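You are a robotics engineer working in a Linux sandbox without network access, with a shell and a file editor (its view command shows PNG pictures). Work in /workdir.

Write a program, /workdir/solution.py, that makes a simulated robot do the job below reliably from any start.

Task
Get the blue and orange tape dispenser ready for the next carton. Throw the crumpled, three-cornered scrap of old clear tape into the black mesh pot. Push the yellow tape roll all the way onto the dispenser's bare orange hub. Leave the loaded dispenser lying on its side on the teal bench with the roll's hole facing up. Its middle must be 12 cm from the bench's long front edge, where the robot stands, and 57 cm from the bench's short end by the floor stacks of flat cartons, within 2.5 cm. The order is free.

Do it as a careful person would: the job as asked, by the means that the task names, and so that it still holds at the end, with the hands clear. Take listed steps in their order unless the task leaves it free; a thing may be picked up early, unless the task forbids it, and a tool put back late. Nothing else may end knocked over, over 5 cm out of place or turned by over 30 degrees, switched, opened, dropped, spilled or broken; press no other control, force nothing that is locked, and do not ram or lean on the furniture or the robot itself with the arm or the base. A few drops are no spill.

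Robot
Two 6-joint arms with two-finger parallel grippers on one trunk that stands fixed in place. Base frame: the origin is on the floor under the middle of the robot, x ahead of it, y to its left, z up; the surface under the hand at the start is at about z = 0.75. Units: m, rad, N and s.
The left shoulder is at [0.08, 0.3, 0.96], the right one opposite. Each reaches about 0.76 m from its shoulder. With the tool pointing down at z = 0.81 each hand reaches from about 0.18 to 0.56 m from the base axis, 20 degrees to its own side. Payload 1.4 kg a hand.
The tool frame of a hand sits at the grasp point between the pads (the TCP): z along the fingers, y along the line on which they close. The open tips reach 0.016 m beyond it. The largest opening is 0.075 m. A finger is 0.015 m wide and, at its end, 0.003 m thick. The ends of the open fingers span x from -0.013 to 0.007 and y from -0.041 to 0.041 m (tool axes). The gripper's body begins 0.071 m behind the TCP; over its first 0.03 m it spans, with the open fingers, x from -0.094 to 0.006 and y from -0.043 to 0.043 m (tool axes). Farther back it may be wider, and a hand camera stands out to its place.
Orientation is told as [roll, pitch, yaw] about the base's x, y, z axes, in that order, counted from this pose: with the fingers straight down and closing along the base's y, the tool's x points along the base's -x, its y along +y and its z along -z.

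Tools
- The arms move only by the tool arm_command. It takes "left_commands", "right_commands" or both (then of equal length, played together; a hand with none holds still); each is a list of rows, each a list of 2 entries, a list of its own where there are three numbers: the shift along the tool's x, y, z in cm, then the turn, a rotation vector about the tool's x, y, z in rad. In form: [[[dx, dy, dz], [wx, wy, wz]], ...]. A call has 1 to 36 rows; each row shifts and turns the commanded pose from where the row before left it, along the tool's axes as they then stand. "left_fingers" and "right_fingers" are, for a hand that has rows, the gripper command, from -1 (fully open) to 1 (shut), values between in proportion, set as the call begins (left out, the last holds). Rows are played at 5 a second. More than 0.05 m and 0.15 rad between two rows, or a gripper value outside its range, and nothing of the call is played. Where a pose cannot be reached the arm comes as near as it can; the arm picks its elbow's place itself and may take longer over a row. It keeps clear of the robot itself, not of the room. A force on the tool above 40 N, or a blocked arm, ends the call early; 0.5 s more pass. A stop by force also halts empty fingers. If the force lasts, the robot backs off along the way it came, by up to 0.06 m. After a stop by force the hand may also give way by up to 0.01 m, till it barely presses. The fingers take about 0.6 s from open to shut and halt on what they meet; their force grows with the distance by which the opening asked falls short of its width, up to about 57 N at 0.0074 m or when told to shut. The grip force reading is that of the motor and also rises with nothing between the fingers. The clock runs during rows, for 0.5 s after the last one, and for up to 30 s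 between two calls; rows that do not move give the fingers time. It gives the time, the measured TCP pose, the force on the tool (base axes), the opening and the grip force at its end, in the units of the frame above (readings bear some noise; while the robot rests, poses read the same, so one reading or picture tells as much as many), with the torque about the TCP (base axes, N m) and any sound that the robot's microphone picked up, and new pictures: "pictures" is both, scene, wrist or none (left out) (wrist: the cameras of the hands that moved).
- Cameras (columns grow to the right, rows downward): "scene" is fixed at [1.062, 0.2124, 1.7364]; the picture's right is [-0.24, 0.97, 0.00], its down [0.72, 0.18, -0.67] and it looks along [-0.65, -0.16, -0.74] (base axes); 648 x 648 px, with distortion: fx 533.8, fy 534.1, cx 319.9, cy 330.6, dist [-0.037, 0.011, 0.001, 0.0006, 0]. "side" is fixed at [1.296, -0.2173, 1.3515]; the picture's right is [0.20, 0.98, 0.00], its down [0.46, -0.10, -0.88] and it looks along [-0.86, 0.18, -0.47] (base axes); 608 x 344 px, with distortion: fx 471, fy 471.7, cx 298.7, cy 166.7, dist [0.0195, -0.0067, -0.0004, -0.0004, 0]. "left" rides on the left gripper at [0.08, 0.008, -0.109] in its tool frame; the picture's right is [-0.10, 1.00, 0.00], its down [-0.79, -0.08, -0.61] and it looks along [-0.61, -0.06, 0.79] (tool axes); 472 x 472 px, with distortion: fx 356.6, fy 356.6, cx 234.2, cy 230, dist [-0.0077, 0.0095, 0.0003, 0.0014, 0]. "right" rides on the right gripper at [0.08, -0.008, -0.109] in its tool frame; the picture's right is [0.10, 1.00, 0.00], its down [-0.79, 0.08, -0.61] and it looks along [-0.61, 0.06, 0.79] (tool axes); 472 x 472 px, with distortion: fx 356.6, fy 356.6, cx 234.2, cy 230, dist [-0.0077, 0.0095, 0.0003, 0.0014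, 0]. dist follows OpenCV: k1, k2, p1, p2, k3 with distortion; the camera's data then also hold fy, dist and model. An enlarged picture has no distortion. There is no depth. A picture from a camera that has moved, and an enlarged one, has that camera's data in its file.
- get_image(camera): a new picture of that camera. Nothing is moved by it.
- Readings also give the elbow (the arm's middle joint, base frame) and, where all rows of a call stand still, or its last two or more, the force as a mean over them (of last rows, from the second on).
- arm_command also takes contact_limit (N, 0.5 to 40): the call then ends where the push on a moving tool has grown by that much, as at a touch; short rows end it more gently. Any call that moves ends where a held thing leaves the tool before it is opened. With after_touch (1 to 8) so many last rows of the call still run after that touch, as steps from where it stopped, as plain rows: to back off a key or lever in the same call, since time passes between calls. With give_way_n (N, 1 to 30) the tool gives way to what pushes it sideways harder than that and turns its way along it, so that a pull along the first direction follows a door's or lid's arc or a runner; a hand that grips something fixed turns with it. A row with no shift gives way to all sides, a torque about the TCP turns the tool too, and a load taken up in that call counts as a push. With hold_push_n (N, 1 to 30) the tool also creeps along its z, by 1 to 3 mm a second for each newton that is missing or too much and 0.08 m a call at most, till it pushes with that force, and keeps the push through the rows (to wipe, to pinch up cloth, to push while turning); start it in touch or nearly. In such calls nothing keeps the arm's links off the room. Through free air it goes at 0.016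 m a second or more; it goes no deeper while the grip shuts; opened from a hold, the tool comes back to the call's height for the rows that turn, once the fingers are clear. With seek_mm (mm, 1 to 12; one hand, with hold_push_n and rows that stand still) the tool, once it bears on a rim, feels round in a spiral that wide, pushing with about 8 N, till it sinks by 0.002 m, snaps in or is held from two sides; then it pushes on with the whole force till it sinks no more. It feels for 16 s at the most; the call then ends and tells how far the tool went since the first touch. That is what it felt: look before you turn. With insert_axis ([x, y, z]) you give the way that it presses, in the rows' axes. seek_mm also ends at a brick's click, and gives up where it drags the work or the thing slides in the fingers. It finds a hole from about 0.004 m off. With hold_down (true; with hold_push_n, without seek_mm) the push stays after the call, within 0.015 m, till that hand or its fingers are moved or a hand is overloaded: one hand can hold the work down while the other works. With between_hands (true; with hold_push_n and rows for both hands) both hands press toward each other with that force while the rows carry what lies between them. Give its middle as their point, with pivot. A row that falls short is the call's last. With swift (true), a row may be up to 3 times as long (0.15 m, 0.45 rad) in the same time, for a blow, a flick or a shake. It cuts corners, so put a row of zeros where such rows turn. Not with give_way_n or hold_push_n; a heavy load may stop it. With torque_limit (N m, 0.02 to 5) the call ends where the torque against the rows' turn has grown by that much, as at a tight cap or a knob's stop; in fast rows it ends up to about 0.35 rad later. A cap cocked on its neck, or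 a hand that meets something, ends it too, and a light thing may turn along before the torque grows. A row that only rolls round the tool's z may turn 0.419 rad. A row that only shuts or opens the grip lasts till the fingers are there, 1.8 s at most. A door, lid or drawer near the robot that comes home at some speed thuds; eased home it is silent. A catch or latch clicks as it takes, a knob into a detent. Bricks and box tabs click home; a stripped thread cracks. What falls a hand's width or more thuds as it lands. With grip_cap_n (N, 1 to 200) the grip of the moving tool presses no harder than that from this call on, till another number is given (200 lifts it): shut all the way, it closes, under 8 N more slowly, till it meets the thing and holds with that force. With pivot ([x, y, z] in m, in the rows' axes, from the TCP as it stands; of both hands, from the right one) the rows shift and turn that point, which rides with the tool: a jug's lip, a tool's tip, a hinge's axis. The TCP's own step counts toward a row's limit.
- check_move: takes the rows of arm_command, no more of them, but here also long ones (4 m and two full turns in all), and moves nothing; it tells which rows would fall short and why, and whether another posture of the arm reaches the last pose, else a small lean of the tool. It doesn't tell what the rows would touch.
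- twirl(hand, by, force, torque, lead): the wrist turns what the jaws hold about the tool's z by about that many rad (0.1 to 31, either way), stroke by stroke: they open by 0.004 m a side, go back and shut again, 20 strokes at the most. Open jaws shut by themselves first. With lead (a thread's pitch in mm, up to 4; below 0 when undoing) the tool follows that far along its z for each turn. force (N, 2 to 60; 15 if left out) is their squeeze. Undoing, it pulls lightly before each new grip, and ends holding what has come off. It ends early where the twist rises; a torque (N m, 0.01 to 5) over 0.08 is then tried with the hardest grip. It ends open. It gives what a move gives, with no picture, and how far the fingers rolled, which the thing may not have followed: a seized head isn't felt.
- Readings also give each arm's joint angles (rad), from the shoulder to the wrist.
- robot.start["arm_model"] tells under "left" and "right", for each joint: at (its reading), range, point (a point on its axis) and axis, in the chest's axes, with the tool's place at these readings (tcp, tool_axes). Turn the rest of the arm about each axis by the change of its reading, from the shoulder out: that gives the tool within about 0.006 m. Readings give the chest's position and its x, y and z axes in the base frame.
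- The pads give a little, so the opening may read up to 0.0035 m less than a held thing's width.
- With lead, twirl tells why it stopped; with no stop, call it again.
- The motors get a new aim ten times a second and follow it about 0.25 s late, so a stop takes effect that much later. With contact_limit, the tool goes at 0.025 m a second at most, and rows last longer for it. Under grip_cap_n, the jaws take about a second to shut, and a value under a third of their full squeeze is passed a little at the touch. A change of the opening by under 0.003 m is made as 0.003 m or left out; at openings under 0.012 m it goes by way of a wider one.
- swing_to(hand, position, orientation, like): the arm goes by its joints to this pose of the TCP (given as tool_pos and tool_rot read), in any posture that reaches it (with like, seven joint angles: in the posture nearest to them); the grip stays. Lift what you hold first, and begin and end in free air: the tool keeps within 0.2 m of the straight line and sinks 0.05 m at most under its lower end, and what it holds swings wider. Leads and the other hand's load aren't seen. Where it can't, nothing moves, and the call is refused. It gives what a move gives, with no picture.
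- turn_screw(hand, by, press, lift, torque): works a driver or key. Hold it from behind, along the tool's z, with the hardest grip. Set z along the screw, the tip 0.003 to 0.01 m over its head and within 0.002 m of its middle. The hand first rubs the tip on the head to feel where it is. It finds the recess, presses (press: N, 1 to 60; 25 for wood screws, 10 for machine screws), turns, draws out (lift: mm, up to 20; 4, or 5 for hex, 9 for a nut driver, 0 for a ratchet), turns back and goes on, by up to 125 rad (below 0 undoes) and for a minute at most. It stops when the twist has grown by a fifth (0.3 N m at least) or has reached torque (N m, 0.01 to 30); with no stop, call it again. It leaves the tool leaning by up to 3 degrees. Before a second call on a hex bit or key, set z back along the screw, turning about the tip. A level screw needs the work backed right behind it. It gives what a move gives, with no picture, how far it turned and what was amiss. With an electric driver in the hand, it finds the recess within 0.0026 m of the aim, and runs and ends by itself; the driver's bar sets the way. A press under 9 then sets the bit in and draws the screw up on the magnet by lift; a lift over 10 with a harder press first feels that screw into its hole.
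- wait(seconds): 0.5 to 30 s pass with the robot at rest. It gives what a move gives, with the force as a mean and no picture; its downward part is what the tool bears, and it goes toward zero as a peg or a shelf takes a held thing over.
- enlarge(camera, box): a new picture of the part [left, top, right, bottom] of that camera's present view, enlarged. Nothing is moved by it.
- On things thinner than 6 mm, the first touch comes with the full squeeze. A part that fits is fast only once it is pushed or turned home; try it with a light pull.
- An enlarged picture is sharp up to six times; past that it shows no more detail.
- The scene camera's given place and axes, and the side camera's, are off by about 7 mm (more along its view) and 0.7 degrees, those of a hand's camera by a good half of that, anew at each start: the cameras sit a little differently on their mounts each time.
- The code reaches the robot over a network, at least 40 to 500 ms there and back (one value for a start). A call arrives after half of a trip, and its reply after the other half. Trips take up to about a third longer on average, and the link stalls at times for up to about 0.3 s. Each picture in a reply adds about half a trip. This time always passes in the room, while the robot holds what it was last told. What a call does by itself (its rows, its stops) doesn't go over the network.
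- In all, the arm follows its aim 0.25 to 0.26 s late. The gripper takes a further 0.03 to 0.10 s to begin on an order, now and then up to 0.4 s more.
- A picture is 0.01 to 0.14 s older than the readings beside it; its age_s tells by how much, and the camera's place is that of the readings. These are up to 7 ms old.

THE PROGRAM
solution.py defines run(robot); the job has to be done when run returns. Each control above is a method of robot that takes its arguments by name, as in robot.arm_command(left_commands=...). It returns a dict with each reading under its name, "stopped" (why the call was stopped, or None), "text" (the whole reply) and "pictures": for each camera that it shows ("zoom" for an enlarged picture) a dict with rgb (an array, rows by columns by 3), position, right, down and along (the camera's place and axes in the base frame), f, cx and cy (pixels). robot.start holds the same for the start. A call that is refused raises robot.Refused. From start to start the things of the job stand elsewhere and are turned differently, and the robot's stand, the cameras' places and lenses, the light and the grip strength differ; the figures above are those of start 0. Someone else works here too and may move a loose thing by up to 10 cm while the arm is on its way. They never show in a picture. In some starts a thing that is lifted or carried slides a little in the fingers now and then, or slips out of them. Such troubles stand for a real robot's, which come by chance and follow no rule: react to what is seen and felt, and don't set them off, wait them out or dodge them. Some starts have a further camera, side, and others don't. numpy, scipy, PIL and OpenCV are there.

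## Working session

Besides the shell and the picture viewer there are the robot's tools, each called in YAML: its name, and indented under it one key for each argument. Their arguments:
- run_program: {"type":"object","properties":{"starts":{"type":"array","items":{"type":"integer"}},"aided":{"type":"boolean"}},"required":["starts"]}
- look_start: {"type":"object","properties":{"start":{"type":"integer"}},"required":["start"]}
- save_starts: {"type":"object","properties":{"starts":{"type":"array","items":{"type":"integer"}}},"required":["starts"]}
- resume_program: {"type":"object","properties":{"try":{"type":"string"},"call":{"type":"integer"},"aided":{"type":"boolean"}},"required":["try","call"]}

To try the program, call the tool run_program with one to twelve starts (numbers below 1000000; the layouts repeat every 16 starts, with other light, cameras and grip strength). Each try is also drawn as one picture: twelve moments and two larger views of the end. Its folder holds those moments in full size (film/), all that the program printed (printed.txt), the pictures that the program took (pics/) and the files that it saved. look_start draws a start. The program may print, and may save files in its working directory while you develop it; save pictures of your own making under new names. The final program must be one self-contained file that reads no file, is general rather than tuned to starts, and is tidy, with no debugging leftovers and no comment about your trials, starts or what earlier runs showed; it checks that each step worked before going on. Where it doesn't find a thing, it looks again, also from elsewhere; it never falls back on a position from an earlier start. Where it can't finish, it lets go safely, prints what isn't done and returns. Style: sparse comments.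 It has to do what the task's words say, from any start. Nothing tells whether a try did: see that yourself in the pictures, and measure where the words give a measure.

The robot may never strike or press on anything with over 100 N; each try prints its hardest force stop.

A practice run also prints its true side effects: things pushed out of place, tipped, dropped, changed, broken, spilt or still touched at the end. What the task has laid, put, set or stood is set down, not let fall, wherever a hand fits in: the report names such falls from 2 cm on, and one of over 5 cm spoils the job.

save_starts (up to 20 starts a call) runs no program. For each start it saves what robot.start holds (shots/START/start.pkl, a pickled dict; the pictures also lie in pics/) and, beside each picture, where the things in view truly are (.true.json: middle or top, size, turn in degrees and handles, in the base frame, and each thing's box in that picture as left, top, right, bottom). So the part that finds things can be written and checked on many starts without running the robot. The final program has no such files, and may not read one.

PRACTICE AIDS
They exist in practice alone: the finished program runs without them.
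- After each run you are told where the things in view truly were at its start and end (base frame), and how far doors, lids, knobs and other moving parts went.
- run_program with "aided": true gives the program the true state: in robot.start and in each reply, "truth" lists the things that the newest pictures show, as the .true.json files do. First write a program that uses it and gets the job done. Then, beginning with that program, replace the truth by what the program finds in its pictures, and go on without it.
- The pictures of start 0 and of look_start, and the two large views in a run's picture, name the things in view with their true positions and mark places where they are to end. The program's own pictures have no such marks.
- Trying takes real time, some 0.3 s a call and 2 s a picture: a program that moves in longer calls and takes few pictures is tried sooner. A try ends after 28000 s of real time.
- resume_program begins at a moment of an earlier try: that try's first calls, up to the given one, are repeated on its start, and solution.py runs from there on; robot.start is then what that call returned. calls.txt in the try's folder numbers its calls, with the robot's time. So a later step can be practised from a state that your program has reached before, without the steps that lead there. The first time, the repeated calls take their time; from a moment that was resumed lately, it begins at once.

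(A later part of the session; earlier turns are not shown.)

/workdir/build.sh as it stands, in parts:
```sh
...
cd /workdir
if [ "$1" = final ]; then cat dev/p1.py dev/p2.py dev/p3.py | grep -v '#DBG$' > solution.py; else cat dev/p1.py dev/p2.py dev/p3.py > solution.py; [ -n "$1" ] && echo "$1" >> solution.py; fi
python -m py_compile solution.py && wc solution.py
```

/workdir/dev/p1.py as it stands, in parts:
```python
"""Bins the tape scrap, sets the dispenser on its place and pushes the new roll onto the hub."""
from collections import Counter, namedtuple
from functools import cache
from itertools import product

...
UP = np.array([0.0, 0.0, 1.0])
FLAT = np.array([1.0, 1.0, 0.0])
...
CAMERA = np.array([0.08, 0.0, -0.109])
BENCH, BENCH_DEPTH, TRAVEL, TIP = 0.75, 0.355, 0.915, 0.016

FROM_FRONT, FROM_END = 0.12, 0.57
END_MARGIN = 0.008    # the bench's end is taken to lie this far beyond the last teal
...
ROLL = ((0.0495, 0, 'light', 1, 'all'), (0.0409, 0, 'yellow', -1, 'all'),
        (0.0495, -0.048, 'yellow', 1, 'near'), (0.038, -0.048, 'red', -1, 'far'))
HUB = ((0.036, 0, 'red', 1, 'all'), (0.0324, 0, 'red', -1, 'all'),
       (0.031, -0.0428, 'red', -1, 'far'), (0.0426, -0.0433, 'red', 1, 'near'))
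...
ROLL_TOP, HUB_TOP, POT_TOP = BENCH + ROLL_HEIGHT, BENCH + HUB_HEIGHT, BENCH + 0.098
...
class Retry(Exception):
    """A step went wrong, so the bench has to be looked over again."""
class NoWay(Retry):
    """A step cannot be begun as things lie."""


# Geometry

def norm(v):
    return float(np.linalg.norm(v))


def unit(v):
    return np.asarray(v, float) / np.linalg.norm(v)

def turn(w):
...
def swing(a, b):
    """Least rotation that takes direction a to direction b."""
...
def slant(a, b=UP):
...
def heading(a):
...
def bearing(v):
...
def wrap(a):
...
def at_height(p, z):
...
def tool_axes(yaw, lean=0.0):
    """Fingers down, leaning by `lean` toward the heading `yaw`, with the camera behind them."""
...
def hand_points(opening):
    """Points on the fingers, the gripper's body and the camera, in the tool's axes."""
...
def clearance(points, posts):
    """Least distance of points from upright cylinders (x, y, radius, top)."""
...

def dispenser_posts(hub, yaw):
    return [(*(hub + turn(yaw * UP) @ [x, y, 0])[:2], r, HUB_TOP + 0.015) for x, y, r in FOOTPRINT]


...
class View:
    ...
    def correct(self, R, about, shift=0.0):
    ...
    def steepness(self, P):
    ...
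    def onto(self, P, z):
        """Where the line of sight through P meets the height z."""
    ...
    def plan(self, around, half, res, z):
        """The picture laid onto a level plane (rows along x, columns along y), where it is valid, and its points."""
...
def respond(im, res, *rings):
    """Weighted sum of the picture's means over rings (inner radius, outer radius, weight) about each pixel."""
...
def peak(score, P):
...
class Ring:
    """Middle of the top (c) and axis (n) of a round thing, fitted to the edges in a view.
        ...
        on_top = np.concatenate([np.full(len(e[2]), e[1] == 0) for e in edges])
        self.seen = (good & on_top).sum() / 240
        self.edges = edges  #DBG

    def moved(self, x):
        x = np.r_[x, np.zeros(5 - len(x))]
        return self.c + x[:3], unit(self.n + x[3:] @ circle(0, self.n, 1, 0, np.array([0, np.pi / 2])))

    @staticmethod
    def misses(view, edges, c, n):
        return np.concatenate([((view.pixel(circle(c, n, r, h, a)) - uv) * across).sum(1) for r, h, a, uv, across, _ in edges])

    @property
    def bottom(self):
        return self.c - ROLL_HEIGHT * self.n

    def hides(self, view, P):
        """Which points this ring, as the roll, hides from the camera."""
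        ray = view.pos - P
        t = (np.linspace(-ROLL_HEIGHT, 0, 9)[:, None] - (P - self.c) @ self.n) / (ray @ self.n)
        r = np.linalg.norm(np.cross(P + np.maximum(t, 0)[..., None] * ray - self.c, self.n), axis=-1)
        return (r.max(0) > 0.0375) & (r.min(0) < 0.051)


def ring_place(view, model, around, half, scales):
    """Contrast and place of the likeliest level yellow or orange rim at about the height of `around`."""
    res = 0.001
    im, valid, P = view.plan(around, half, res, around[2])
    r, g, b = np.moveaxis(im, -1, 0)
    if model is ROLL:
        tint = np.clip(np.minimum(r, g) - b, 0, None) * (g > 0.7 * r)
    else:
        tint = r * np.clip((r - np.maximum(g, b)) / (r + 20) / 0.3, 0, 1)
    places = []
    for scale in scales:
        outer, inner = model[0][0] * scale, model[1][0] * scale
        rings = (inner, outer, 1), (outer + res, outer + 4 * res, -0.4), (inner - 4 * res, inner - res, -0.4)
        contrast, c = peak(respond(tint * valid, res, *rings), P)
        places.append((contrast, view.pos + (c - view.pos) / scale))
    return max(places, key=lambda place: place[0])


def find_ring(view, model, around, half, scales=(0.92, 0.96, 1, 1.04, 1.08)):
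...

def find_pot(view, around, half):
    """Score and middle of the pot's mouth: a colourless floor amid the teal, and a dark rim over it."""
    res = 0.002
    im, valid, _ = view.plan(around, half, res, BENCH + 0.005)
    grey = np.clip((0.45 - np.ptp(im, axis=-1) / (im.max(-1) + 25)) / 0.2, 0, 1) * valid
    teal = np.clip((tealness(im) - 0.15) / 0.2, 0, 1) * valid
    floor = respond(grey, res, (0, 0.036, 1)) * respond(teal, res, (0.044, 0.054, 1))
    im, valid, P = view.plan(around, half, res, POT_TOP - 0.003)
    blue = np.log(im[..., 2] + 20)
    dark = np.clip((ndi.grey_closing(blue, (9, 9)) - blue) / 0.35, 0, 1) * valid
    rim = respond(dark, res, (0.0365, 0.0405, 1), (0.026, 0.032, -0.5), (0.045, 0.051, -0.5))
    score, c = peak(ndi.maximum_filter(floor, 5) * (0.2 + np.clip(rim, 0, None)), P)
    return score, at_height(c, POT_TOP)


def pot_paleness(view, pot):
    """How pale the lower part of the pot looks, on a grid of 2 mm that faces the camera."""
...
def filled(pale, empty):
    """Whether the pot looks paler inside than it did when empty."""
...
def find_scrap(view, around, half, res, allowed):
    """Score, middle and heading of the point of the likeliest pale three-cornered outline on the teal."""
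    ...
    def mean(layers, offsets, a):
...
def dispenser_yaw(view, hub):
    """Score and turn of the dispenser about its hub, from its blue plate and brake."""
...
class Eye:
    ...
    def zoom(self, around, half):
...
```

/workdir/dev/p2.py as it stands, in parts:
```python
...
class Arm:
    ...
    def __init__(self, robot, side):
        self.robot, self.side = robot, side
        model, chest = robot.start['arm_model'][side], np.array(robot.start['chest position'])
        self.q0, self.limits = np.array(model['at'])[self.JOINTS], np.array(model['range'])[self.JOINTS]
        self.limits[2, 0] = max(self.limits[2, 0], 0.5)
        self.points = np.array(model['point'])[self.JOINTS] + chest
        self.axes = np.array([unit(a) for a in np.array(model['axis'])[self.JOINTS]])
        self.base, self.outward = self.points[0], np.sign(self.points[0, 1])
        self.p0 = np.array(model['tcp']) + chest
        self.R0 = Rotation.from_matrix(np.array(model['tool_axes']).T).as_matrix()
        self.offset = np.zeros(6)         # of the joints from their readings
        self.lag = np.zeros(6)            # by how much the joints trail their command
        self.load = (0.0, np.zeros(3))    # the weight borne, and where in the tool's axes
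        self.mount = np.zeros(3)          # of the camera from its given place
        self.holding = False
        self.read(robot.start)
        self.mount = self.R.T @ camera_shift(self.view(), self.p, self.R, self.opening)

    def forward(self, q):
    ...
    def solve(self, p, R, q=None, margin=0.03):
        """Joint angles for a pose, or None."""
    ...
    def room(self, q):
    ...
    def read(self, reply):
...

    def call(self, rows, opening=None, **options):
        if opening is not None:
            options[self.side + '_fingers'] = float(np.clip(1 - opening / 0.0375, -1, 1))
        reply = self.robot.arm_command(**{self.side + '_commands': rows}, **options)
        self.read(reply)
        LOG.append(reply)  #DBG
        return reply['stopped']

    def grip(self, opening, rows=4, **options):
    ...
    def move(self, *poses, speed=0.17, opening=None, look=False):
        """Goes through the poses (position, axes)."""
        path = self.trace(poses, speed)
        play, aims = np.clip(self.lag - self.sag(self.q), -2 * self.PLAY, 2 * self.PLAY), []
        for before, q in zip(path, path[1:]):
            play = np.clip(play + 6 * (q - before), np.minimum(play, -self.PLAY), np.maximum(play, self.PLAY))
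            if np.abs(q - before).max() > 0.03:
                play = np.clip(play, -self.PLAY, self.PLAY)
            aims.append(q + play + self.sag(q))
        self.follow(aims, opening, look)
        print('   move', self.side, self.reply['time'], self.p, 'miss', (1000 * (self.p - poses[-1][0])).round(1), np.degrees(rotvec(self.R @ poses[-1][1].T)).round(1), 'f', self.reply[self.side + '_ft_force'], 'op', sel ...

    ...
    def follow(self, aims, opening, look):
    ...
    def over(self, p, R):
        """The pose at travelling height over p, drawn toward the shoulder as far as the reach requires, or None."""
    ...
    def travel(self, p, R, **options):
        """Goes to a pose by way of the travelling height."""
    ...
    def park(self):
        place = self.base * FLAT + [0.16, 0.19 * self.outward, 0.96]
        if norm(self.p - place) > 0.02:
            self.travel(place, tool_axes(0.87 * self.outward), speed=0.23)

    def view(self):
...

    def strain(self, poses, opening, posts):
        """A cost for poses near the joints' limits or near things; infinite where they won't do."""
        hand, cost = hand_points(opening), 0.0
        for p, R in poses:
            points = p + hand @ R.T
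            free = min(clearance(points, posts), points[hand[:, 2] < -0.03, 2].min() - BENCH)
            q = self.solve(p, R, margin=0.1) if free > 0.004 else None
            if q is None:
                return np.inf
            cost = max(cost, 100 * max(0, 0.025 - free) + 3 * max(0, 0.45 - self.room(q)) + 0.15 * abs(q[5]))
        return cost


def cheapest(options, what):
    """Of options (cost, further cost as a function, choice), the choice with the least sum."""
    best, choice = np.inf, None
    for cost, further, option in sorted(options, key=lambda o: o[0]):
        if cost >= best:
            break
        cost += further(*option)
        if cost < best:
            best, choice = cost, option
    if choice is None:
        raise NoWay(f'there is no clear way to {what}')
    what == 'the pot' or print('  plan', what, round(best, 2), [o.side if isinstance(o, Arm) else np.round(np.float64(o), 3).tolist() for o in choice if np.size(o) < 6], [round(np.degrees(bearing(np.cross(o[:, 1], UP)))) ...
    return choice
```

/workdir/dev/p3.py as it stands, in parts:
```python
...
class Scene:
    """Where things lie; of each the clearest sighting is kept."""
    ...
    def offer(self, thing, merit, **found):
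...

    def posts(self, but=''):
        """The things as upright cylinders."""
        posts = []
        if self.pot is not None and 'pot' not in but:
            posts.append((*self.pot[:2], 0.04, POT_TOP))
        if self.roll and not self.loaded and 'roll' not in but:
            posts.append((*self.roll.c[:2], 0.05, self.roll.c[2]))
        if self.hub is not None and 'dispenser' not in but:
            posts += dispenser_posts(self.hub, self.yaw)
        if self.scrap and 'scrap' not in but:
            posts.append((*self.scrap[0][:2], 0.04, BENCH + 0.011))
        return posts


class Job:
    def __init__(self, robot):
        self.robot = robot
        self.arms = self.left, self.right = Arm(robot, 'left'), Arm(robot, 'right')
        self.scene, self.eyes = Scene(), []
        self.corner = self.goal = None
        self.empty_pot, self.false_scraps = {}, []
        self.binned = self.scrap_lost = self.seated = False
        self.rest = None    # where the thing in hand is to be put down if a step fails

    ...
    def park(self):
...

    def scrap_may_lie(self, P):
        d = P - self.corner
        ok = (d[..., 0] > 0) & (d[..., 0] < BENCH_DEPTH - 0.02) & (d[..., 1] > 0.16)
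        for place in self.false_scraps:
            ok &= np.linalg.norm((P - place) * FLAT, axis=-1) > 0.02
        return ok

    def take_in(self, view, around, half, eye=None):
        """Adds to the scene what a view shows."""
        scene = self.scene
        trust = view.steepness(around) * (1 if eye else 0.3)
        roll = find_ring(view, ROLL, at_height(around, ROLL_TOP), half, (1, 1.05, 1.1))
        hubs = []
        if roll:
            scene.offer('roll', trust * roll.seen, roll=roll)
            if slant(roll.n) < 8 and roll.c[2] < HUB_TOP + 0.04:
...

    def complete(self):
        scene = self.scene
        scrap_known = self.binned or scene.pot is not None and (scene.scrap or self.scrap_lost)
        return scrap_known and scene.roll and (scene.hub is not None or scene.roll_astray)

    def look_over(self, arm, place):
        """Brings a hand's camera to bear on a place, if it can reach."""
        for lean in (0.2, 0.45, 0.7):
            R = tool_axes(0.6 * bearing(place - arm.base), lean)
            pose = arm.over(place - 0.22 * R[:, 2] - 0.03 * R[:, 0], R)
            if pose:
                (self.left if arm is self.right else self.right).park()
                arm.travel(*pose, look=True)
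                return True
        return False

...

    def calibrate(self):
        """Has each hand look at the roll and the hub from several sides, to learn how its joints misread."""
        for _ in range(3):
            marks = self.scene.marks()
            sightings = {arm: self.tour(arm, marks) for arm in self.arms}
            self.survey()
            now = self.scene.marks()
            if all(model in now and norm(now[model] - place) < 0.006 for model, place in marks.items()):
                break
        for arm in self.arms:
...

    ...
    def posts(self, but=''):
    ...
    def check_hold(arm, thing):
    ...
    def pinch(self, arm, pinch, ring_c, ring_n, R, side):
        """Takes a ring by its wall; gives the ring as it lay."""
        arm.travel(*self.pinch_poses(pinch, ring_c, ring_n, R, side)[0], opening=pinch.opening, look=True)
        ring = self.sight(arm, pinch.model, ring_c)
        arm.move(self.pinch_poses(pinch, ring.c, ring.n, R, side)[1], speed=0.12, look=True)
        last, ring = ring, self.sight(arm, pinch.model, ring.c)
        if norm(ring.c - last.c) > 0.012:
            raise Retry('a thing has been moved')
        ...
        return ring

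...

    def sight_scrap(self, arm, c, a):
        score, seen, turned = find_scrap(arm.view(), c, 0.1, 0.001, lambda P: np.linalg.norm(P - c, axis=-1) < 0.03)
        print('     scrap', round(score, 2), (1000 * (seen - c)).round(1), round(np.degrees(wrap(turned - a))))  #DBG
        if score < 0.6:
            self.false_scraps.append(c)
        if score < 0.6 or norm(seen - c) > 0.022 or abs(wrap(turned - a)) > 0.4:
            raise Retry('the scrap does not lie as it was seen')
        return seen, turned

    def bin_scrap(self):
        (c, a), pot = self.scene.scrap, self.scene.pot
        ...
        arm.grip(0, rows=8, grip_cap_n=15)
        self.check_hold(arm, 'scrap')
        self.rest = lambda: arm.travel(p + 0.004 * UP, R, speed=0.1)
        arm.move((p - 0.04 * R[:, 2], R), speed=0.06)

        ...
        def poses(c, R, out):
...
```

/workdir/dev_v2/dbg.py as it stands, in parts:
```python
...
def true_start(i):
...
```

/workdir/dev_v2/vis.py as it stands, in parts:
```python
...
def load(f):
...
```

```bash
cd /workdir && grep -h -i "left the tool\|not in the hand" runs/01[0-7]*/printed.txt | cut -c1-200 | sort | uniq -c; for d in runs/01[1-7]_start101; do echo $d; grep -v "^ \|^survey" $d/printed.txt | cut -c1-150 | head -12; done; grep -h " held " runs/018*/dbg.txt | awk '{print $NF, $(NF-1), $(NF-2)}' | head -0; for d in runs/018*; do echo $d $(sed -n '/STEP load_roll/,$p' $d/dbg.txt | grep " held " | sed 's/.*in tool//' | tr '\n' ' '); done
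```

```text
      1    grip right 21.7 0 -> 0.0048 0.5 [ 0.4277 -0.1453  0.7746] stopped in row 8 (right hand): the held thing left the tool; the commanded pose is now the measured one
      1    grip right 63.8 0 -> 0.0 30.9 [ 0.4359 -0.2412  0.7754] stopped in row 1 (right hand): the held thing left the tool; the commanded pose is now the measured one
      1    grip right 65.9 0 -> 0.0 41.2 [ 0.4349 -0.1512  0.7756] stopped in row 6 (right hand): the held thing left the tool; the commanded pose is now the measured one
      1    grip right 69.8 0 -> 0.0 0.0 [ 0.2488 -0.2101  0.7717] stopped in row 8 (right hand): the held thing left the tool; the commanded pose is now the measured one
      1    grip right 85.1 0 -> 0.0048 0.2 [ 0.4365 -0.1559  0.7776] stopped in row 5 (right hand): the held thing left the tool; the commanded pose is now the measured one
      1 along -0.025 press 15 cap 15 op 0.058 flip 0 lean 0: held z 0.7655 0.7651 0.7661 f 12.1 0.4 open 0.0066 0.0066 0.0066 0.0068 g 14.9 tilt 89 86 shift [-1. 10.  8.] stopped in row 8 (right hand): the he
      1 the left hand was stopped: stopped in row 5 (left hand): the held thing left the tool; the commanded pose is now the measured one
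      1 the right hand was stopped: stopped in row 2 (right hand): the held thing left the tool; the commanded pose is now the measured one
     11 the right hand was stopped: stopped in row 3 (right hand): the held thing left the tool; the commanded pose is now the measured one
      1 the right hand was stopped: stopped in row 4 (right hand): the held thing left the tool; the commanded pose is now the measured one
      5 the scrap is not in the hand
runs/011_start101
{'name': 'crumpled tape scrap', 'centre': [0.243, -0.209, 0.755], 'size': [0.039, 0.082, 0.011], 'yaw': -67.0, 'tilt': 0, 'foot_top_z': [0.75, 0.761]}
along -0.008 press 0 cap 15 op 0.058 flip 0 lean 0: LOST z 0.7853 0.7853 0.7647 f 33.3 -0.5 open 0.0 0.0 0.0 0.0 g 0.2 tilt 0 0 shift [-3.  5.  0.] st
along -0.008 press 15 cap 15 op 0.058 flip 0 lean 0: held z 0.7648 0.7642 0.7639 f 12.1 11.6 open 0.0219 0.0207 0.0207 0.0207 g 9.7 tilt 0 1 shift [-2
along -0.008 press 15 cap 5 op 0.058 flip 0 lean 0: held z 0.7651 0.7647 0.7638 f 11.7 11.9 open 0.043 0.0269 0.0221 0.0221 g 4.0 tilt 0 3 shift [0. 0
along -0.008 press 15 cap 40 op 0.058 flip 0 lean 0: held z 0.7656 0.7652 0.7644 f 11.8 12.1 open 0.0172 0.0172 0.0172 0.0172 g 37.9 tilt 0 3 shift [-
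along -0.025 press 0 cap 15 op 0.058 flip 0 lean 0: LOST z 0.7658 0.7658 0.7666 f 7.0 7.9 open 0.0248 0.0 0.0 0.0 g 10.5 tilt 6 6 shift [-1.  3.  0.] 
along -0.025 press 15 cap 15 op 0.058 flip 0 lean 0: held z 0.7655 0.7651 0.7661 f 12.1 0.4 open 0.0066 0.0066 0.0066 0.0068 g 14.9 tilt 89 86 shift [
trouble the right hand cannot reach [ 0.253 -0.177  0.802]
trouble the right hand cannot reach [ 0.254 -0.177  0.802]
trouble the right hand cannot reach [ 0.217 -0.185  0.802]
trouble the right hand cannot reach [ 0.222 -0.185  0.802]
runs/012_start101
0.006 p12 c15 fl0 l0.4: LOST z 0.8589 0.9512 0.9520 open 0.0 0.0 None tilt 0 0 sh [0. 0. 0.] 
trouble the right hand cannot reach [ 0.059 -0.519  0.8  ]
runs/013_start101
left mount [ 3.6  2.6 -1.9]
right mount [-7.1  0.7 -1. ]
17
runs/014_start101
STEP bin_scrap
STEP place_dispenser
STEP load_roll
the left hand was stopped: stopped in row 5 (left hand): the held thing left the tool; the commanded pose is now the measured one
STEP load_roll
the hub is not under the roll
STEP load_roll
Done.
runs/017_start101
Retry('end of trials')
runs/018_start200 [ -7.7 -42.8 -5.1] [ -7.7 -43.2 -4.8] [ -7.6 -42.7 -5. ] [ -7.4 -42.7 -5.5] [ -7.5 -42.9 -5.4]
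runs/018_start201 [ -7.2 -42.9 -2.5] [ -7.3 -42.5 -2.5] [ -7.3 -43. -2.8] [ -7.5 -42.9 -2.8] [ -7.5 -43. -3.1]
runs/018_start202 [ -6.2 -42.5 -2.5] [ -5.8 -42.9 -2.6] [ -5.8 -42.6 -2.6] [ -6. -42.8 -2.9] [ -5.6 -42.4 -2.7]
runs/018_start203 [ -7.6 -42.6 -5. ] [ -7.5 -42.6 -5.2] [ -7.5 -42.2 -5.2] [ -7.6 -42.5 -5.4] [ -7.5 -42.4 -5.3]
runs/018_start204 [ -7. -43.1 -3.1] [ -6.7 -42.5 -3.3] [ -6.6 -42.9 -3.2] [ -6.7 -42.6 -3.5] [ -6.5 -43. -3.4]
runs/018_start205
runs/018_start206 [ -8.8 -43.2 -2.7] [ -9.2 -43.2 -2.4] [ -9. -43.2 -2.7] [ -8.8 -43.3 -2.8] [ -9. -43.3 -2.6]
runs/018_start207 [ -9.1 -42.8 -2.6] [ -8.9 -42.7 -3.1] [ -8.7 -42.7 -3. ] [ -8.8 -42.8 -2.9] [ -8.6 -42.9 -3.2]
runs/018_start208 [ -6.3 -42.8 -3. ] [ -6.1 -42.8 -3. ] [ -6.5 -42.8 -2.9] [ -5.9 -42.4 -3.6] [ -6.3 -42.2 -3. ]
runs/018_start209 [ -6.8 -42.7 -6. ] [ -7. -42.5 -6. ] [ -7.3 -42.7 -6.2] [ -6.9 -42.6 -6.1] [ -6.8 -42.5 -6.1]
runs/018_start210 [ -6.2 -42.3 -1.7] [ -6.1 -42.5 -1.6] [ -6.4 -42.3 -1.9] [ -6.1 -42.5 -2.1] [ -6.2 -42.4 -1.8]
runs/018_start211 [-7.8 42.9 -4.7] [-8.3 42.3 -4.7] [-7.8 42.5 -4.7] [-7.8 42.6 -5.1] [-7.8 42.7 -4.8]
```

```bash
cd /workdir && for d in runs/018*; do echo $d; sed -n '/STEP place_disp/,/STEP load/p' $d/dbg.txt | grep "plan\| held \|scene:\|left behind" | sed 's/roll \[.*\] hub/hub/; s/pot.*binned//' | cut -c1-130; done
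```

```text
runs/018_start200
  plan the dispenser's place 0.68 ['left', 1.0, 0.0] [1] [(17, np.float64(0.0))]
     held [0.5153 0.026  0.8031] [-0.1  0.9] 0.76 in tool [ -8.2 -32.9  -5.4]
     held [0.5144 0.0266 0.8169] [0.3 1.3] 0.76 in tool [ -8.5 -33.3  -5.8]
     held [0.3565 0.0827 0.8187] [1.5 2.5] 0.78 in tool [ -8.4 -32.9  -5.7]
     left behind [ 0.2  0.9 -4. ]
  scene: hub [0.3531 0.0807 0.7938] 118 loaded False  True off [-0.6 -4.6]
runs/018_start201
  plan the dispenser's place 1.12 ['left', 1.0, 0.0] [-16] [(17, np.float64(0.0))]
     held [0.5306 0.0408 0.7987] [0.5 2.7] 0.65 in tool [ -8.8 -31.8  -6.6]
     held [0.5279 0.0416 0.8121] [1.4 2.8] 0.65 in tool [ -8.4 -32.1  -6.8]
     held [0.354  0.079  0.8145] [1.  3.5] 0.66 in tool [ -8.4 -32.1  -6.9]
     left behind [-0.9 -1.7 -2.3]
  scene: hub [0.3502 0.0749 0.7938] 118 loaded False  True off [-2.4 -5.6]
runs/018_start202
  plan the dispenser's place 1.24 ['left', 1.0, 0.0] [1] [(26, np.float64(0.0))]
     held [ 0.5377 -0.0097  0.7947] [-0.   1.6] 0.76 in tool [ -8.3 -32.7  -4.6]
     held [ 0.5374 -0.0085  0.8042] [0.4 1.6] 0.74 in tool [ -8.  -32.6  -4.9]
     held [0.3566 0.0322 0.8117] [-0.3  2.1] 0.78 in tool [ -8.1 -32.7  -4.9]
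     left behind [ 0.9  0.2 -0.1]
  scene: hub [0.3548 0.0363 0.7938] 122 loaded False  True off [0.9 4.8]
runs/018_start203
  plan the dispenser's place 0.68 ['left', 1.0, 0.0] [-14] [(17, np.float64(0.0))]
     held [ 0.4882 -0.005   0.7946] [0.6 3.4] 0.7 in tool [ -8.5 -32.3  -5.9]
     held [ 0.488  -0.0037  0.8077] [1.1 3.1] 0.7 in tool [ -8.6 -32.2  -6.3]
     held [0.4035 0.0287 0.8095] [1.1 3.7] 0.7 in tool [ -8.3 -32.2  -6.1]
     left behind [ 2.  -1.1 -0.8]
  scene: hub [0.408  0.028  0.7938] 122 loaded False  True off [1.6 1. ]
runs/018_start204
  plan the dispenser's place 0.95 ['left', 1.0, 0.0] [-26] [(17, np.float64(0.0))]
     held [ 0.4942 -0.0141  0.804 ] [1.  1.6] 0.65 in tool [ -8.6 -33.   -5.6]
     held [ 0.4912 -0.0109  0.8104] [2.5 1.2] 0.65 in tool [ -8.6 -33.1  -6. ]
     held [0.3059 0.0264 0.8187] [1.9 2.4] 0.63 in tool [ -8.7 -32.6  -6.1]
     left behind [-1.1  0.4 -2.9]
  scene: hub [0.3009 0.0253 0.7938] 124 loaded False  True off [-2.8 -5.7]
runs/018_start205
runs/018_start206
  plan the dispenser's place 1.06 ['left', 1.0, 0.0] [-28] [(17, np.float64(0.0))]
     held [0.5069 0.0671 0.7969] [0.2 0.4] 0.68 in tool [ -8.7 -33.2  -5.2]
     held [0.5075 0.0675 0.8108] [0.7 0.2] 0.68 in tool [ -8.5 -33.1  -5.5]
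     held [0.3581 0.08   0.8126] [0.5 0.7] 0.7 in tool [ -9.1 -32.8  -5.6]
     left behind [ 0.   0.4 -0.7]
  scene: hub [0.3536 0.0815 0.7938] 116 loaded False  True off [-4.4 -3. ]
runs/018_start207
  plan the dispenser's place 0.84 ['left', 1.0, 0.0] [-57] [(9, np.float64(0.0))]
     held [0.4059 0.0513 0.7955] [0.7 0.5] 0.62 in tool [ -9.6 -32.8  -8.1]
     held [0.4046 0.0525 0.8092] [1.2 0.6] 0.62 in tool [ -9.1 -32.7  -8.2]
     held [0.2975 0.0824 0.8105] [ 3.7 -1.7] 0.57 in tool [ -9.7 -32.5  -9. ]
     left behind [ 1.   1.6 -3.3]
  scene: hub [0.3027 0.0829 0.7938] 118 loaded False  True off [ 1.4 -3.9]
runs/018_start208
  plan the dispenser's place 1.07 ['left', 1.0, 0.0] [-28] [(17, np.float64(0.0))]
     held [0.5109 0.0299 0.7934] [0.2 0.6] 0.67 in tool [ -7.2 -32.5  -4.9]
     held [0.51   0.0292 0.8049] [0.7 0.7] 0.66 in tool [ -7.5 -32.9  -5.1]
     held [0.3596 0.0429 0.8084] [0.6 1. ] 0.7 in tool [ -7.3 -32.7  -5.1]
     left behind [1.3 0.  0.3]
  scene: hub [0.3594 0.0483 0.7938] 124 loaded False  True off [1.9 5.8]
runs/018_start209
  plan the dispenser's place 1.13 ['left', 1.0, 0.0] [-14] [(17, np.float64(0.0))]
     held [0.5122 0.0063 0.7987] [0.3 1.6] 0.71 in tool [ -6.6 -32.6  -5.4]
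     held [0.5117 0.0064 0.8116] [1.  1.5] 0.71 in tool [ -6.6 -32.4  -5.1]
     held [0.3527 0.0275 0.813 ] [0.7 2.3] 0.71 in tool [ -6.5 -32.6  -5.4]
     left behind [ 0.9  0.4 -1.5]
  scene: hub [0.3525 0.0255 0.7938] 122 loaded False  True off [ 0.9 -2.1]
runs/018_start210
  plan the dispenser's place 0.85 ['left', 1.0, 0.0] [3] [(17, np.float64(0.0))]
     held [ 0.5149 -0.0121  0.7928] [-0.6  1.7] 0.74 in tool [ -8.3 -32.7  -6.6]
     held [ 0.5146 -0.0115  0.8044] [0.2 1.5] 0.72 in tool [ -8.1 -32.7  -6.3]
     held [0.3542 0.0324 0.8071] [0.5 1.7] 0.77 in tool [ -8.4 -32.6  -6.7]
     left behind [-0.1 -0.6  0.1]
  scene: hub [0.3565 0.0326 0.7938] 130 loaded False  True off [1.5 4.2]
runs/018_start211
  plan the dispenser's place 1.4 ['left', 1.0, 0.0] [-14] [(17, np.float64(0.0))]
     held [0.5588 0.0677 0.7961] [0.6 3.2] 0.72 in tool [ -8.  -32.7  -5.8]
     held [0.5607 0.0673 0.8143] [0.7 3.6] 0.71 in tool [ -7.5 -32.5  -6. ]
     held [0.402  0.0799 0.8115] [4.6 4.6] 0.68 in tool [ -7.7 -32.1  -6.8]
     left behind [ 0.7  2.9 -8.2]
  scene: hub [0.4975 0.1969 0.7938] 52 loaded True  True off [ 63.6 116.9]
  plan the dispenser's place 0.76 ['left', 1.0, 0.0] [-67] [(17, np.float64(0.0))]
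     held [0.4951 0.1938 0.801 ] [3.5 1. ] 0.33 in tool [-12.3 -41.5 -18.1]
  scene: hub [0.4066 0.0792 0.7938] 224 loaded False  True off [11.8 36.6]
  plan the dispenser's place 2.12 ['left', -1.0, 0.0] [-90] [(0, np.float64(0.0))]
     held [0.4023 0.0708 0.7937] [0.1 0.1] 0.76 in tool [-9.5 32.2 -6.7]
     held [0.4032 0.0709 0.8084] [0.3 0.1] 0.75 in tool [-9.4 32.  -7.1]
     held [0.394  0.0408 0.81  ] [-1.2 -3.7] 0.75 in tool [-8.2 32.1 -6.3]
     left behind [ 1.7  3.7 -1.8]
  scene: hub [0.3979 0.0428 0.7938] 222 loaded False  True off [ 3.7 -0.6]
```

```bash
cd /workdir && cp -r dev dev_v3 && python - <<'E'
import re
def sub(f, a, b, n=1):
    s=open(f).read(); assert s.count(a)==n, (f, a, s.count(a)); open(f,'w').write(s.replace(a,b))
P1,P2,P3='dev/p1.py','dev/p2.py','dev/p3.py'
sub(P1,"from collections import Counter, namedtuple\n","from collections import Counter, namedtuple\nfrom contextlib import contextmanager\n")
sub(P1,"BENCH, BENCH_DEPTH, TRAVEL, TIP = 0.75, 0.355, 0.915, 0.016\n","BENCH, BENCH_DEPTH, TRAVEL, TIP = 0.75, 0.355, 0.915, 0.016\nBEAM = np.array([0.17, 0.86])    # front and top of the beam that carries the arms\n")
sub(P1,'''    """A step cannot be begun as things lie."""
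''','''    """A step cannot be begun as things lie."""


@contextmanager
def carrying_on():
    """Reports a step that goes wrong and goes on after it."""
    try:
        yield
    except Retry as trouble:
        print(trouble)
''')
# arm
sub(P2,"        self.holding = False\n","        self.holding = False\n        self.adrift = False               # whether the commanded pose is known only roughly\n        self.shunned = []                 # poses at which a step went wrong\n")
sub(P2,'''    def call(self, rows, opening=None, **options):
''','''    def call(self, rows, opening=None, **options):
        """Plays rows; tells why they ended early, if they did."""
''')
sub(P2,"        return reply['stopped']\n","        short = next((line for line in reply['text'].splitlines() if 'out of reach' in line), None)\n        self.adrift |= bool(short)\n        return reply['stopped'] or short\n")
sub(P2,'''        self.follow(aims, opening, look)
        print('   move\'''','''        self.follow(aims, opening, look)
        if self.adrift and poses[-1][0][2] >= TRAVEL:
            self.lag, self.adrift = aims[-1] - path[-1], False
        print('   move\'''')
sub(P2,'''        if norm(self.p - place) > 0.02:
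            self.travel(place, tool_axes(0.87 * self.outward), speed=0.23)
''','''        for _ in range(3):
            if norm(self.p - place) > 0.02:
                with carrying_on():
                    self.travel(place, tool_axes(0.87 * self.outward), speed=0.23)
''')
s=open(P2).read(); a=s.index("    def strain("); b=s.index("def cheapest")
s=s[:a]+'''    def strain(self, poses, opening, posts):
        """A cost for poses near the joints' limits, near things or near a failure; infinite where they won't do."""
        hand, cost = hand_points(opening), 0.0
        for p, R in poses:
            points = p + hand @ R.T
            free = min(clearance(points, posts), points[hand[:, 2] < -0.03, 2].min() - BENCH, off_beam(points))
            q = self.solve(p, R, margin=0.1) if free > 0.004 else None
            if q is None:
                return np.inf
            p_read, R_read, _ = self.forward(q - self.offset)
            if off_beam(p_read + hand @ R_read.T) < 0.006:
                return np.inf
            cost = max(cost, 100 * max(0, 0.025 - free) + 3 * max(0, 0.45 - self.room(q)) + 0.15 * abs(q[5]))
        return cost + 0.6 * sum(any(norm(p - at) < 0.05 and norm(R - axes) < 0.25 for p, R in poses)
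                                for at, axes in self.shunned)


'''+s[b:]
open(P2,'w').write(s)
sub(P1,"def dispenser_posts(hub, yaw):","def off_beam(points):\n    return float((points[:, ::2] - BEAM).max(1).min())\n\n\ndef dispenser_posts(hub, yaw):")
E
cat > t9.py <<'E'
import sys,glob
for f in 'p1 p2 p3 dbg'.split(): exec(open(f'dev/{f}.py').read())
print=lambda *a: None
for d in sorted(glob.glob('runs/018_start*')):
    M=np.array(true_start(int(d.split('start')[1])%16)['teal bench mat']['top'])
    out=[]
    for z in sorted(glob.glob(d+'/pics/*zoom.png'))[-4:]+sorted(glob.glob(d+'/pics/*left.png'))[-3:]:
        v=load(z); roll=find_ring(v,ROLL,at_height(M,ROLL_TOP),0.2,(0.95,1,1.05,1.1))
        if roll:
            im,valid,_=v.plan(roll.c,0.026,0.002,roll.c[2])
            out.append((z.split('_')[-1][0],round(float((im[...,0]>1.5*im[...,1:].max(-1)).mean()),2),round(float((im[...,0]>1.25*im[...,1:].max(-1)).mean()),2)))
    builtins.print(d[-3:],out)
E
python t9.py
```

```text
200 [('z', 0.0, 0.0), ('z', 0.0, 0.0), ('z', 0.77, 0.79), ('z', 0.46, 0.52), ('l', 0.65, 0.73), ('l', 0.4, 0.42), ('l', 0.4, 0.41)]
201 [('z', 0.0, 0.0), ('z', 0.0, 0.0), ('z', 0.81, 0.84), ('z', 0.7, 0.74), ('l', 0.67, 0.73), ('l', 0.45, 0.46), ('l', 0.43, 0.44)]
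202 [('z', 0.0, 0.0), ('z', 0.0, 0.0), ('z', 0.65, 0.67), ('z', 0.48, 0.55), ('l', 0.71, 0.76), ('l', 0.43, 0.46), ('l', 0.42, 0.44)]
203 [('z', 0.0, 0.0), ('z', 0.0, 0.0), ('z', 0.79, 0.83), ('z', 0.77, 0.82), ('l', 0.68, 0.72), ('l', 0.42, 0.43), ('l', 0.41, 0.42)]
204 [('z', 0.0, 0.0), ('z', 0.0, 0.0), ('z', 0.71, 0.74), ('z', 0.72, 0.76), ('l', 0.52, 0.57), ('l', 0.4, 0.42), ('l', 0.41, 0.44)]
205 [('z', 0.0, 0.0), ('z', 0.0, 0.0), ('z', 0.0, 0.0), ('z', 0.0, 0.0)]
206 [('z', 0.0, 0.0), ('z', 0.0, 0.0), ('z', 0.78, 0.82), ('z', 0.49, 0.58), ('l', 0.69, 0.72), ('l', 0.45, 0.47), ('l', 0.43, 0.44)]
207 [('z', 0.0, 0.0), ('z', 0.0, 0.0), ('z', 0.65, 0.67), ('z', 0.68, 0.75), ('l', 0.6, 0.63), ('l', 0.43, 0.44), ('l', 0.41, 0.44)]
208 [('z', 0.0, 0.0), ('z', 0.0, 0.0), ('z', 0.79, 0.83), ('z', 0.58, 0.64), ('l', 0.67, 0.71), ('l', 0.42, 0.44), ('l', 0.41, 0.43)]
209 [('z', 0.0, 0.0), ('z', 0.0, 0.0), ('z', 0.73, 0.75), ('z', 0.72, 0.79), ('l', 0.63, 0.65), ('l', 0.41, 0.42), ('l', 0.41, 0.43)]
210 [('z', 0.0, 0.0), ('z', 0.0, 0.0), ('z', 0.66, 0.69), ('z', 0.69, 0.75), ('l', 0.53, 0.56), ('l', 0.42, 0.44), ('l', 0.41, 0.43)]
211 [('z', 0.0, 0.0), ('z', 0.0, 0.0), ('z', 0.77, 0.81), ('z', 0.55, 0.61), ('l', 0.54, 0.56), ('l', 0.56, 0.58), ('l', 0.56, 0.57)]
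```

```bash
cd /workdir && python - <<'E'
def sub(f, a, b, n=1):
    s=open(f).read(); assert s.count(a)==n, (f, a, s.count(a)); open(f,'w').write(s.replace(a,b))
def between(f, a, b, new):
    s=open(f).read(); i=s.index(a); j=s.index(b,i); open(f,'w').write(s[:i]+new+s[j:])
P1,P2,P3='dev/p1.py','dev/p2.py','dev/p3.py'
sub(P1,"from functools import cache\n","from copy import copy\nfrom functools import cache\n")
between(P1,"def ring_place(","def find_pot(",'''def tint(im, model):
    """How much the pixels have of the colour of the roll or of the hub."""
    r, g, b = np.moveaxis(im, -1, 0)
    if model is ROLL:
        return np.clip(np.minimum(r, g) - b, 0, None) * (g > 0.7 * r)
    return r * np.clip((r - np.maximum(g, b)) / (r + 20) / 0.3, 0, 1)


def ring_place(view, model, around, half, scales, n=UP):
    """Contrast and place of the likeliest rim with the axis n, in about the plane through `around`."""
    res, upright = 0.001, swing(n, UP)
    im, valid, P = copy(view).correct(upright, around).plan(around, half, res, around[2])
    colour, places = tint(im, model) * valid, []
    for scale in scales:
        outer, inner = model[0][0] * scale, model[1][0] * scale
        rings = (inner, outer, 1), (outer + res, outer + 4 * res, -0.4), (inner - 4 * res, inner - res, -0.4)
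        contrast, c = peak(respond(colour, res, *rings), P)
        places.append((contrast, view.pos + (around + (c - around) @ upright - view.pos) / scale))
    return max(places, key=lambda place: place[0])


def find_ring(view, model, around, half, scales=(0.92, 0.96, 1, 1.04, 1.08), n=UP):
    contrast, c = ring_place(view, model, around, half, scales, n)
    ring = Ring(view, model, c, n) if contrast > 25 else None
    if ring: print('     ring', 'roll' if model is ROLL else 'hub', round(contrast), ring.c, ring.n.round(3), round(ring.seen, 2))  #DBG
    return ring if ring and ring.seen > 0.45 else None


def find_roll(view, around, half):
    """The roll, whether it lies, leans or stands on its rim."""
    rings = [find_ring(view, ROLL, at_height(around, ROLL_TOP), half, (1, 1.05, 1.1))]
    if not rings[0] or rings[0].seen < 0.7:
        im, valid, P = view.plan(around, half, 0.002, ROLL_TOP)
        yellow, middle = peak(respond(np.clip(tint(im, ROLL) - 40, 0, 40) * valid, 0.002, (0, 0.055, 1)), P)
        axes = [turn(tilt * heading(2 * np.pi * k / n)) @ UP
                for tilt, n in ((0.25, 6), (0.5, 12), (0.75, 16), (1.1, 20), (np.pi / 2, 24)) for k in range(n)]
        axes = [n for n in axes if yellow > 3 and n @ unit(view.pos - middle) > 0.25]
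        axes.sort(key=lambda n: -ring_place(view, ROLL, middle + 0.024 * n, 0.085, [1], n)[0])
        rings += [find_ring(view, ROLL, middle + 0.024 * n, 0.085, n=n) for n in axes[:6]]
    return max(filter(None, rings), key=lambda ring: ring.seen, default=None)


def on_hub(view, roll):
    """Whether the roll sits level and low over something orange."""
    im, _, _ = view.plan(roll.c, 0.026, 0.002, roll.c[2])
    orange = (im[..., 0] > 1.5 * im[..., 1:].max(-1)).mean()
    return orange > 0.15 and slant(roll.n) < 8 and roll.c[2] < HUB_TOP + 0.04


''')
between(P3,"    def take_in(","    def complete(",'''    def take_in(self, view, around, half, trust, eye=None):
        """Adds to the scene what a view shows."""
        scene, trust = self.scene, trust * view.steepness(around)
        roll, hub = find_roll(view, around, half), find_ring(view, HUB, at_height(around, HUB_TOP), half, [1])
        loaded = bool(roll and on_hub(view, roll))
        if roll:
            scene.offer('roll', trust * roll.seen, roll=roll, loaded=loaded)
        if loaded or hub and slant(hub.n) < 10:
            c = at_height(roll.c, HUB_TOP) if loaded else view.onto(hub.c, HUB_TOP)
            score, yaw = dispenser_yaw(view, c)
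            print('     yaw', round(score, 2), round(np.degrees(yaw)), loaded)  #DBG
            if score > 0.25:
                scene.offer('dispenser', trust * (2 * roll.seen if loaded else hub.seen), hub=c, yaw=yaw)
        score, pot = find_pot(view, around, half)
        print('     pot', round(score, 2), pot)  #DBG
        if score > 0.3:
            scene.offer('pot', trust * score, pot=pot)
            if eye:
                pale = pot_paleness(view, pot)
                if not self.scrap_taken:
                    self.empty_pot[eye.name] = pale
                self.binned |= filled(pale, self.empty_pot.get(eye.name, pale))
        score, c, a = find_scrap(view, around, half, 0.002, self.scrap_may_lie)
        print('     scrap', round(score, 2), c, round(np.degrees(a)))  #DBG
        if score > (0.85 if self.binned else 0.68):
            scene.offer('scrap', score - 0.6 + 0.1 * min(trust, 1), scrap=(c, a))

''')
between(P3,"    def scrap_may_lie(","    def take_in(",'''    def scrap_may_lie(self, P):
        def near(place, radius):
            return np.linalg.norm((P - place) * FLAT, axis=-1) < radius

        d = P - self.corner
        ok = (d[..., 0] > 0) & (d[..., 0] < BENCH_DEPTH - 0.02) & (d[..., 1] > 0.16)
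        if self.scene.pot is not None:
            ok &= ~near(self.scene.pot, 0.04)
        return ok & (sum(near(place, 0.02) for place in self.missed_scraps) < 2)

''')
between(P3,"    def look_over(","    def calibrate(",'''    def look_over(self, arm, place, half, trust):
        """Adds to the scene what a hand's camera sees around a place; tells whether it got there."""
        for lean in (0.2, 0.45, 0.7):
            R = tool_axes(0.6 * bearing(place - arm.base), lean)
            pose = arm.over(place - 0.22 * R[:, 2] - 0.03 * R[:, 0], R)
            if pose:
                (self.left if arm is self.right else self.right).park()
                with carrying_on():
                    arm.travel(*pose, look=True)
                    self.take_in(arm.view(), place, half, trust)
                    return True
        return False

    def survey(self):
        """Looks the bench over with the hands out of the way, and with their cameras too where there is doubt."""
        self.park()
        last, scene = self.scene, Scene()
        self.scene = scene
        around, half = self.corner + [BENCH_DEPTH / 2, 0.5, 0], (0.2, 0.42)
        print('survey', self.left.reply['time'], self.right.reply['time'])  #DBG
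        for eye in self.eyes:
            self.take_in(eye.zoom(around + 0.03 * UP, (*half, 0.04)), around, half, 1, eye)
        for arm, along in ((self.right, 0.3), (self.right, 0.5), (self.left, 0.55), (self.left, 0.75)):
            for inward in (0.11, 0.25):
                if not self.complete():
                    self.look_over(arm, self.corner + [inward, along, 0], 0.22, 0.3)
        self.seated &= scene.loaded
        if scene.roll_astray or scene.loaded and not self.seated:
            place = at_height(scene.roll.c, BENCH + 0.02)
            any(self.look_over(arm, place, 0.15, 2) for arm in sorted(self.arms, key=lambda arm: norm(arm.base - place)))
        self.binned &= not scene.scrap
        self.scrap_lost = not self.binned and not scene.scrap
        if scene.pot is None:
            scene.pot = last.pot
        if scene.hub is None and scene.roll_astray:
            scene.hub, scene.yaw = last.hub, last.yaw
        self.park()
        s = self.scene; print('  scene: roll', s.roll and (s.roll.c, s.roll.n.round(3)), 'hub', s.hub, s.yaw and round(np.degrees(s.yaw)), 'loaded', s.loaded, 'pot', s.pot, 'scrap', s.scrap, 'binned', self.binned, 'off', s.hub is not None and (1000 * (s.middle - self.goal)[:2]).round(1))  #DBG

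''')
sub(P3,"self.empty_pot, self.false_scraps = {}, []\n        self.binned = self.scrap_lost = self.seated = False","self.empty_pot, self.missed_scraps = {}, []\n        self.scrap_taken = self.scrap_lost = self.binned = self.seated = False")
between(P3,"    @staticmethod\n    def sight(","    def posts(self, but=''):\n        pole",'''    @staticmethod
    def sight(arm, model, c, n=UP):
        """A ring that ought to be near c, as the hand's camera sees it."""
        ring = find_ring(arm.view(), model, c, 0.09, n=n)
        if not ring or norm(ring.c - c) > 0.022 or slant(ring.n, n) > 10:
            raise Retry('a thing is no longer where it was seen')
        print('     sighted off', (1000 * (ring.c - c)).round(1))  #DBG
        return ring

''')
sub(P3,"ring = self.sight(arm, pinch.model, ring_c)\n","ring = self.sight(arm, pinch.model, ring_c, ring_n)\n")
sub(P3,"last, ring = ring, self.sight(arm, pinch.model, ring.c)\n","last, ring = ring, self.sight(arm, pinch.model, ring.c, ring_n)\n")
between(P3,"    def sight_scrap(","    def bin_scrap(",'''    def sight_scrap(self, arm, c, a):
        score, seen, turned = find_scrap(arm.view(), c, 0.1, 0.001, lambda P: np.linalg.norm(P - c, axis=-1) < 0.03)
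        print('     scrap', round(score, 2), seen is not None and (1000 * (seen - c)).round(1), round(np.degrees(wrap(turned - a))))  #DBG
        if score < 0.6:
            self.missed_scraps.append(c)
        if score < 0.6 or norm(seen - c) > 0.022 or abs(wrap(turned - a)) > 0.4:
            raise Retry('the scrap does not lie as it was seen')
        return seen, turned

''')
sub(P3,"        self.check_hold(arm, 'scrap')\n        self.rest =","        self.check_hold(arm, 'scrap')\n        self.scrap_taken = True\n        self.rest =")
E
grep -n "scrap_taken" dev/p3.py
```

```text
55:        self.scrap_taken = self.scrap_lost = self.binned = self.seated = False
147:                if not self.scrap_taken:
384:        self.scrap_taken = True
```

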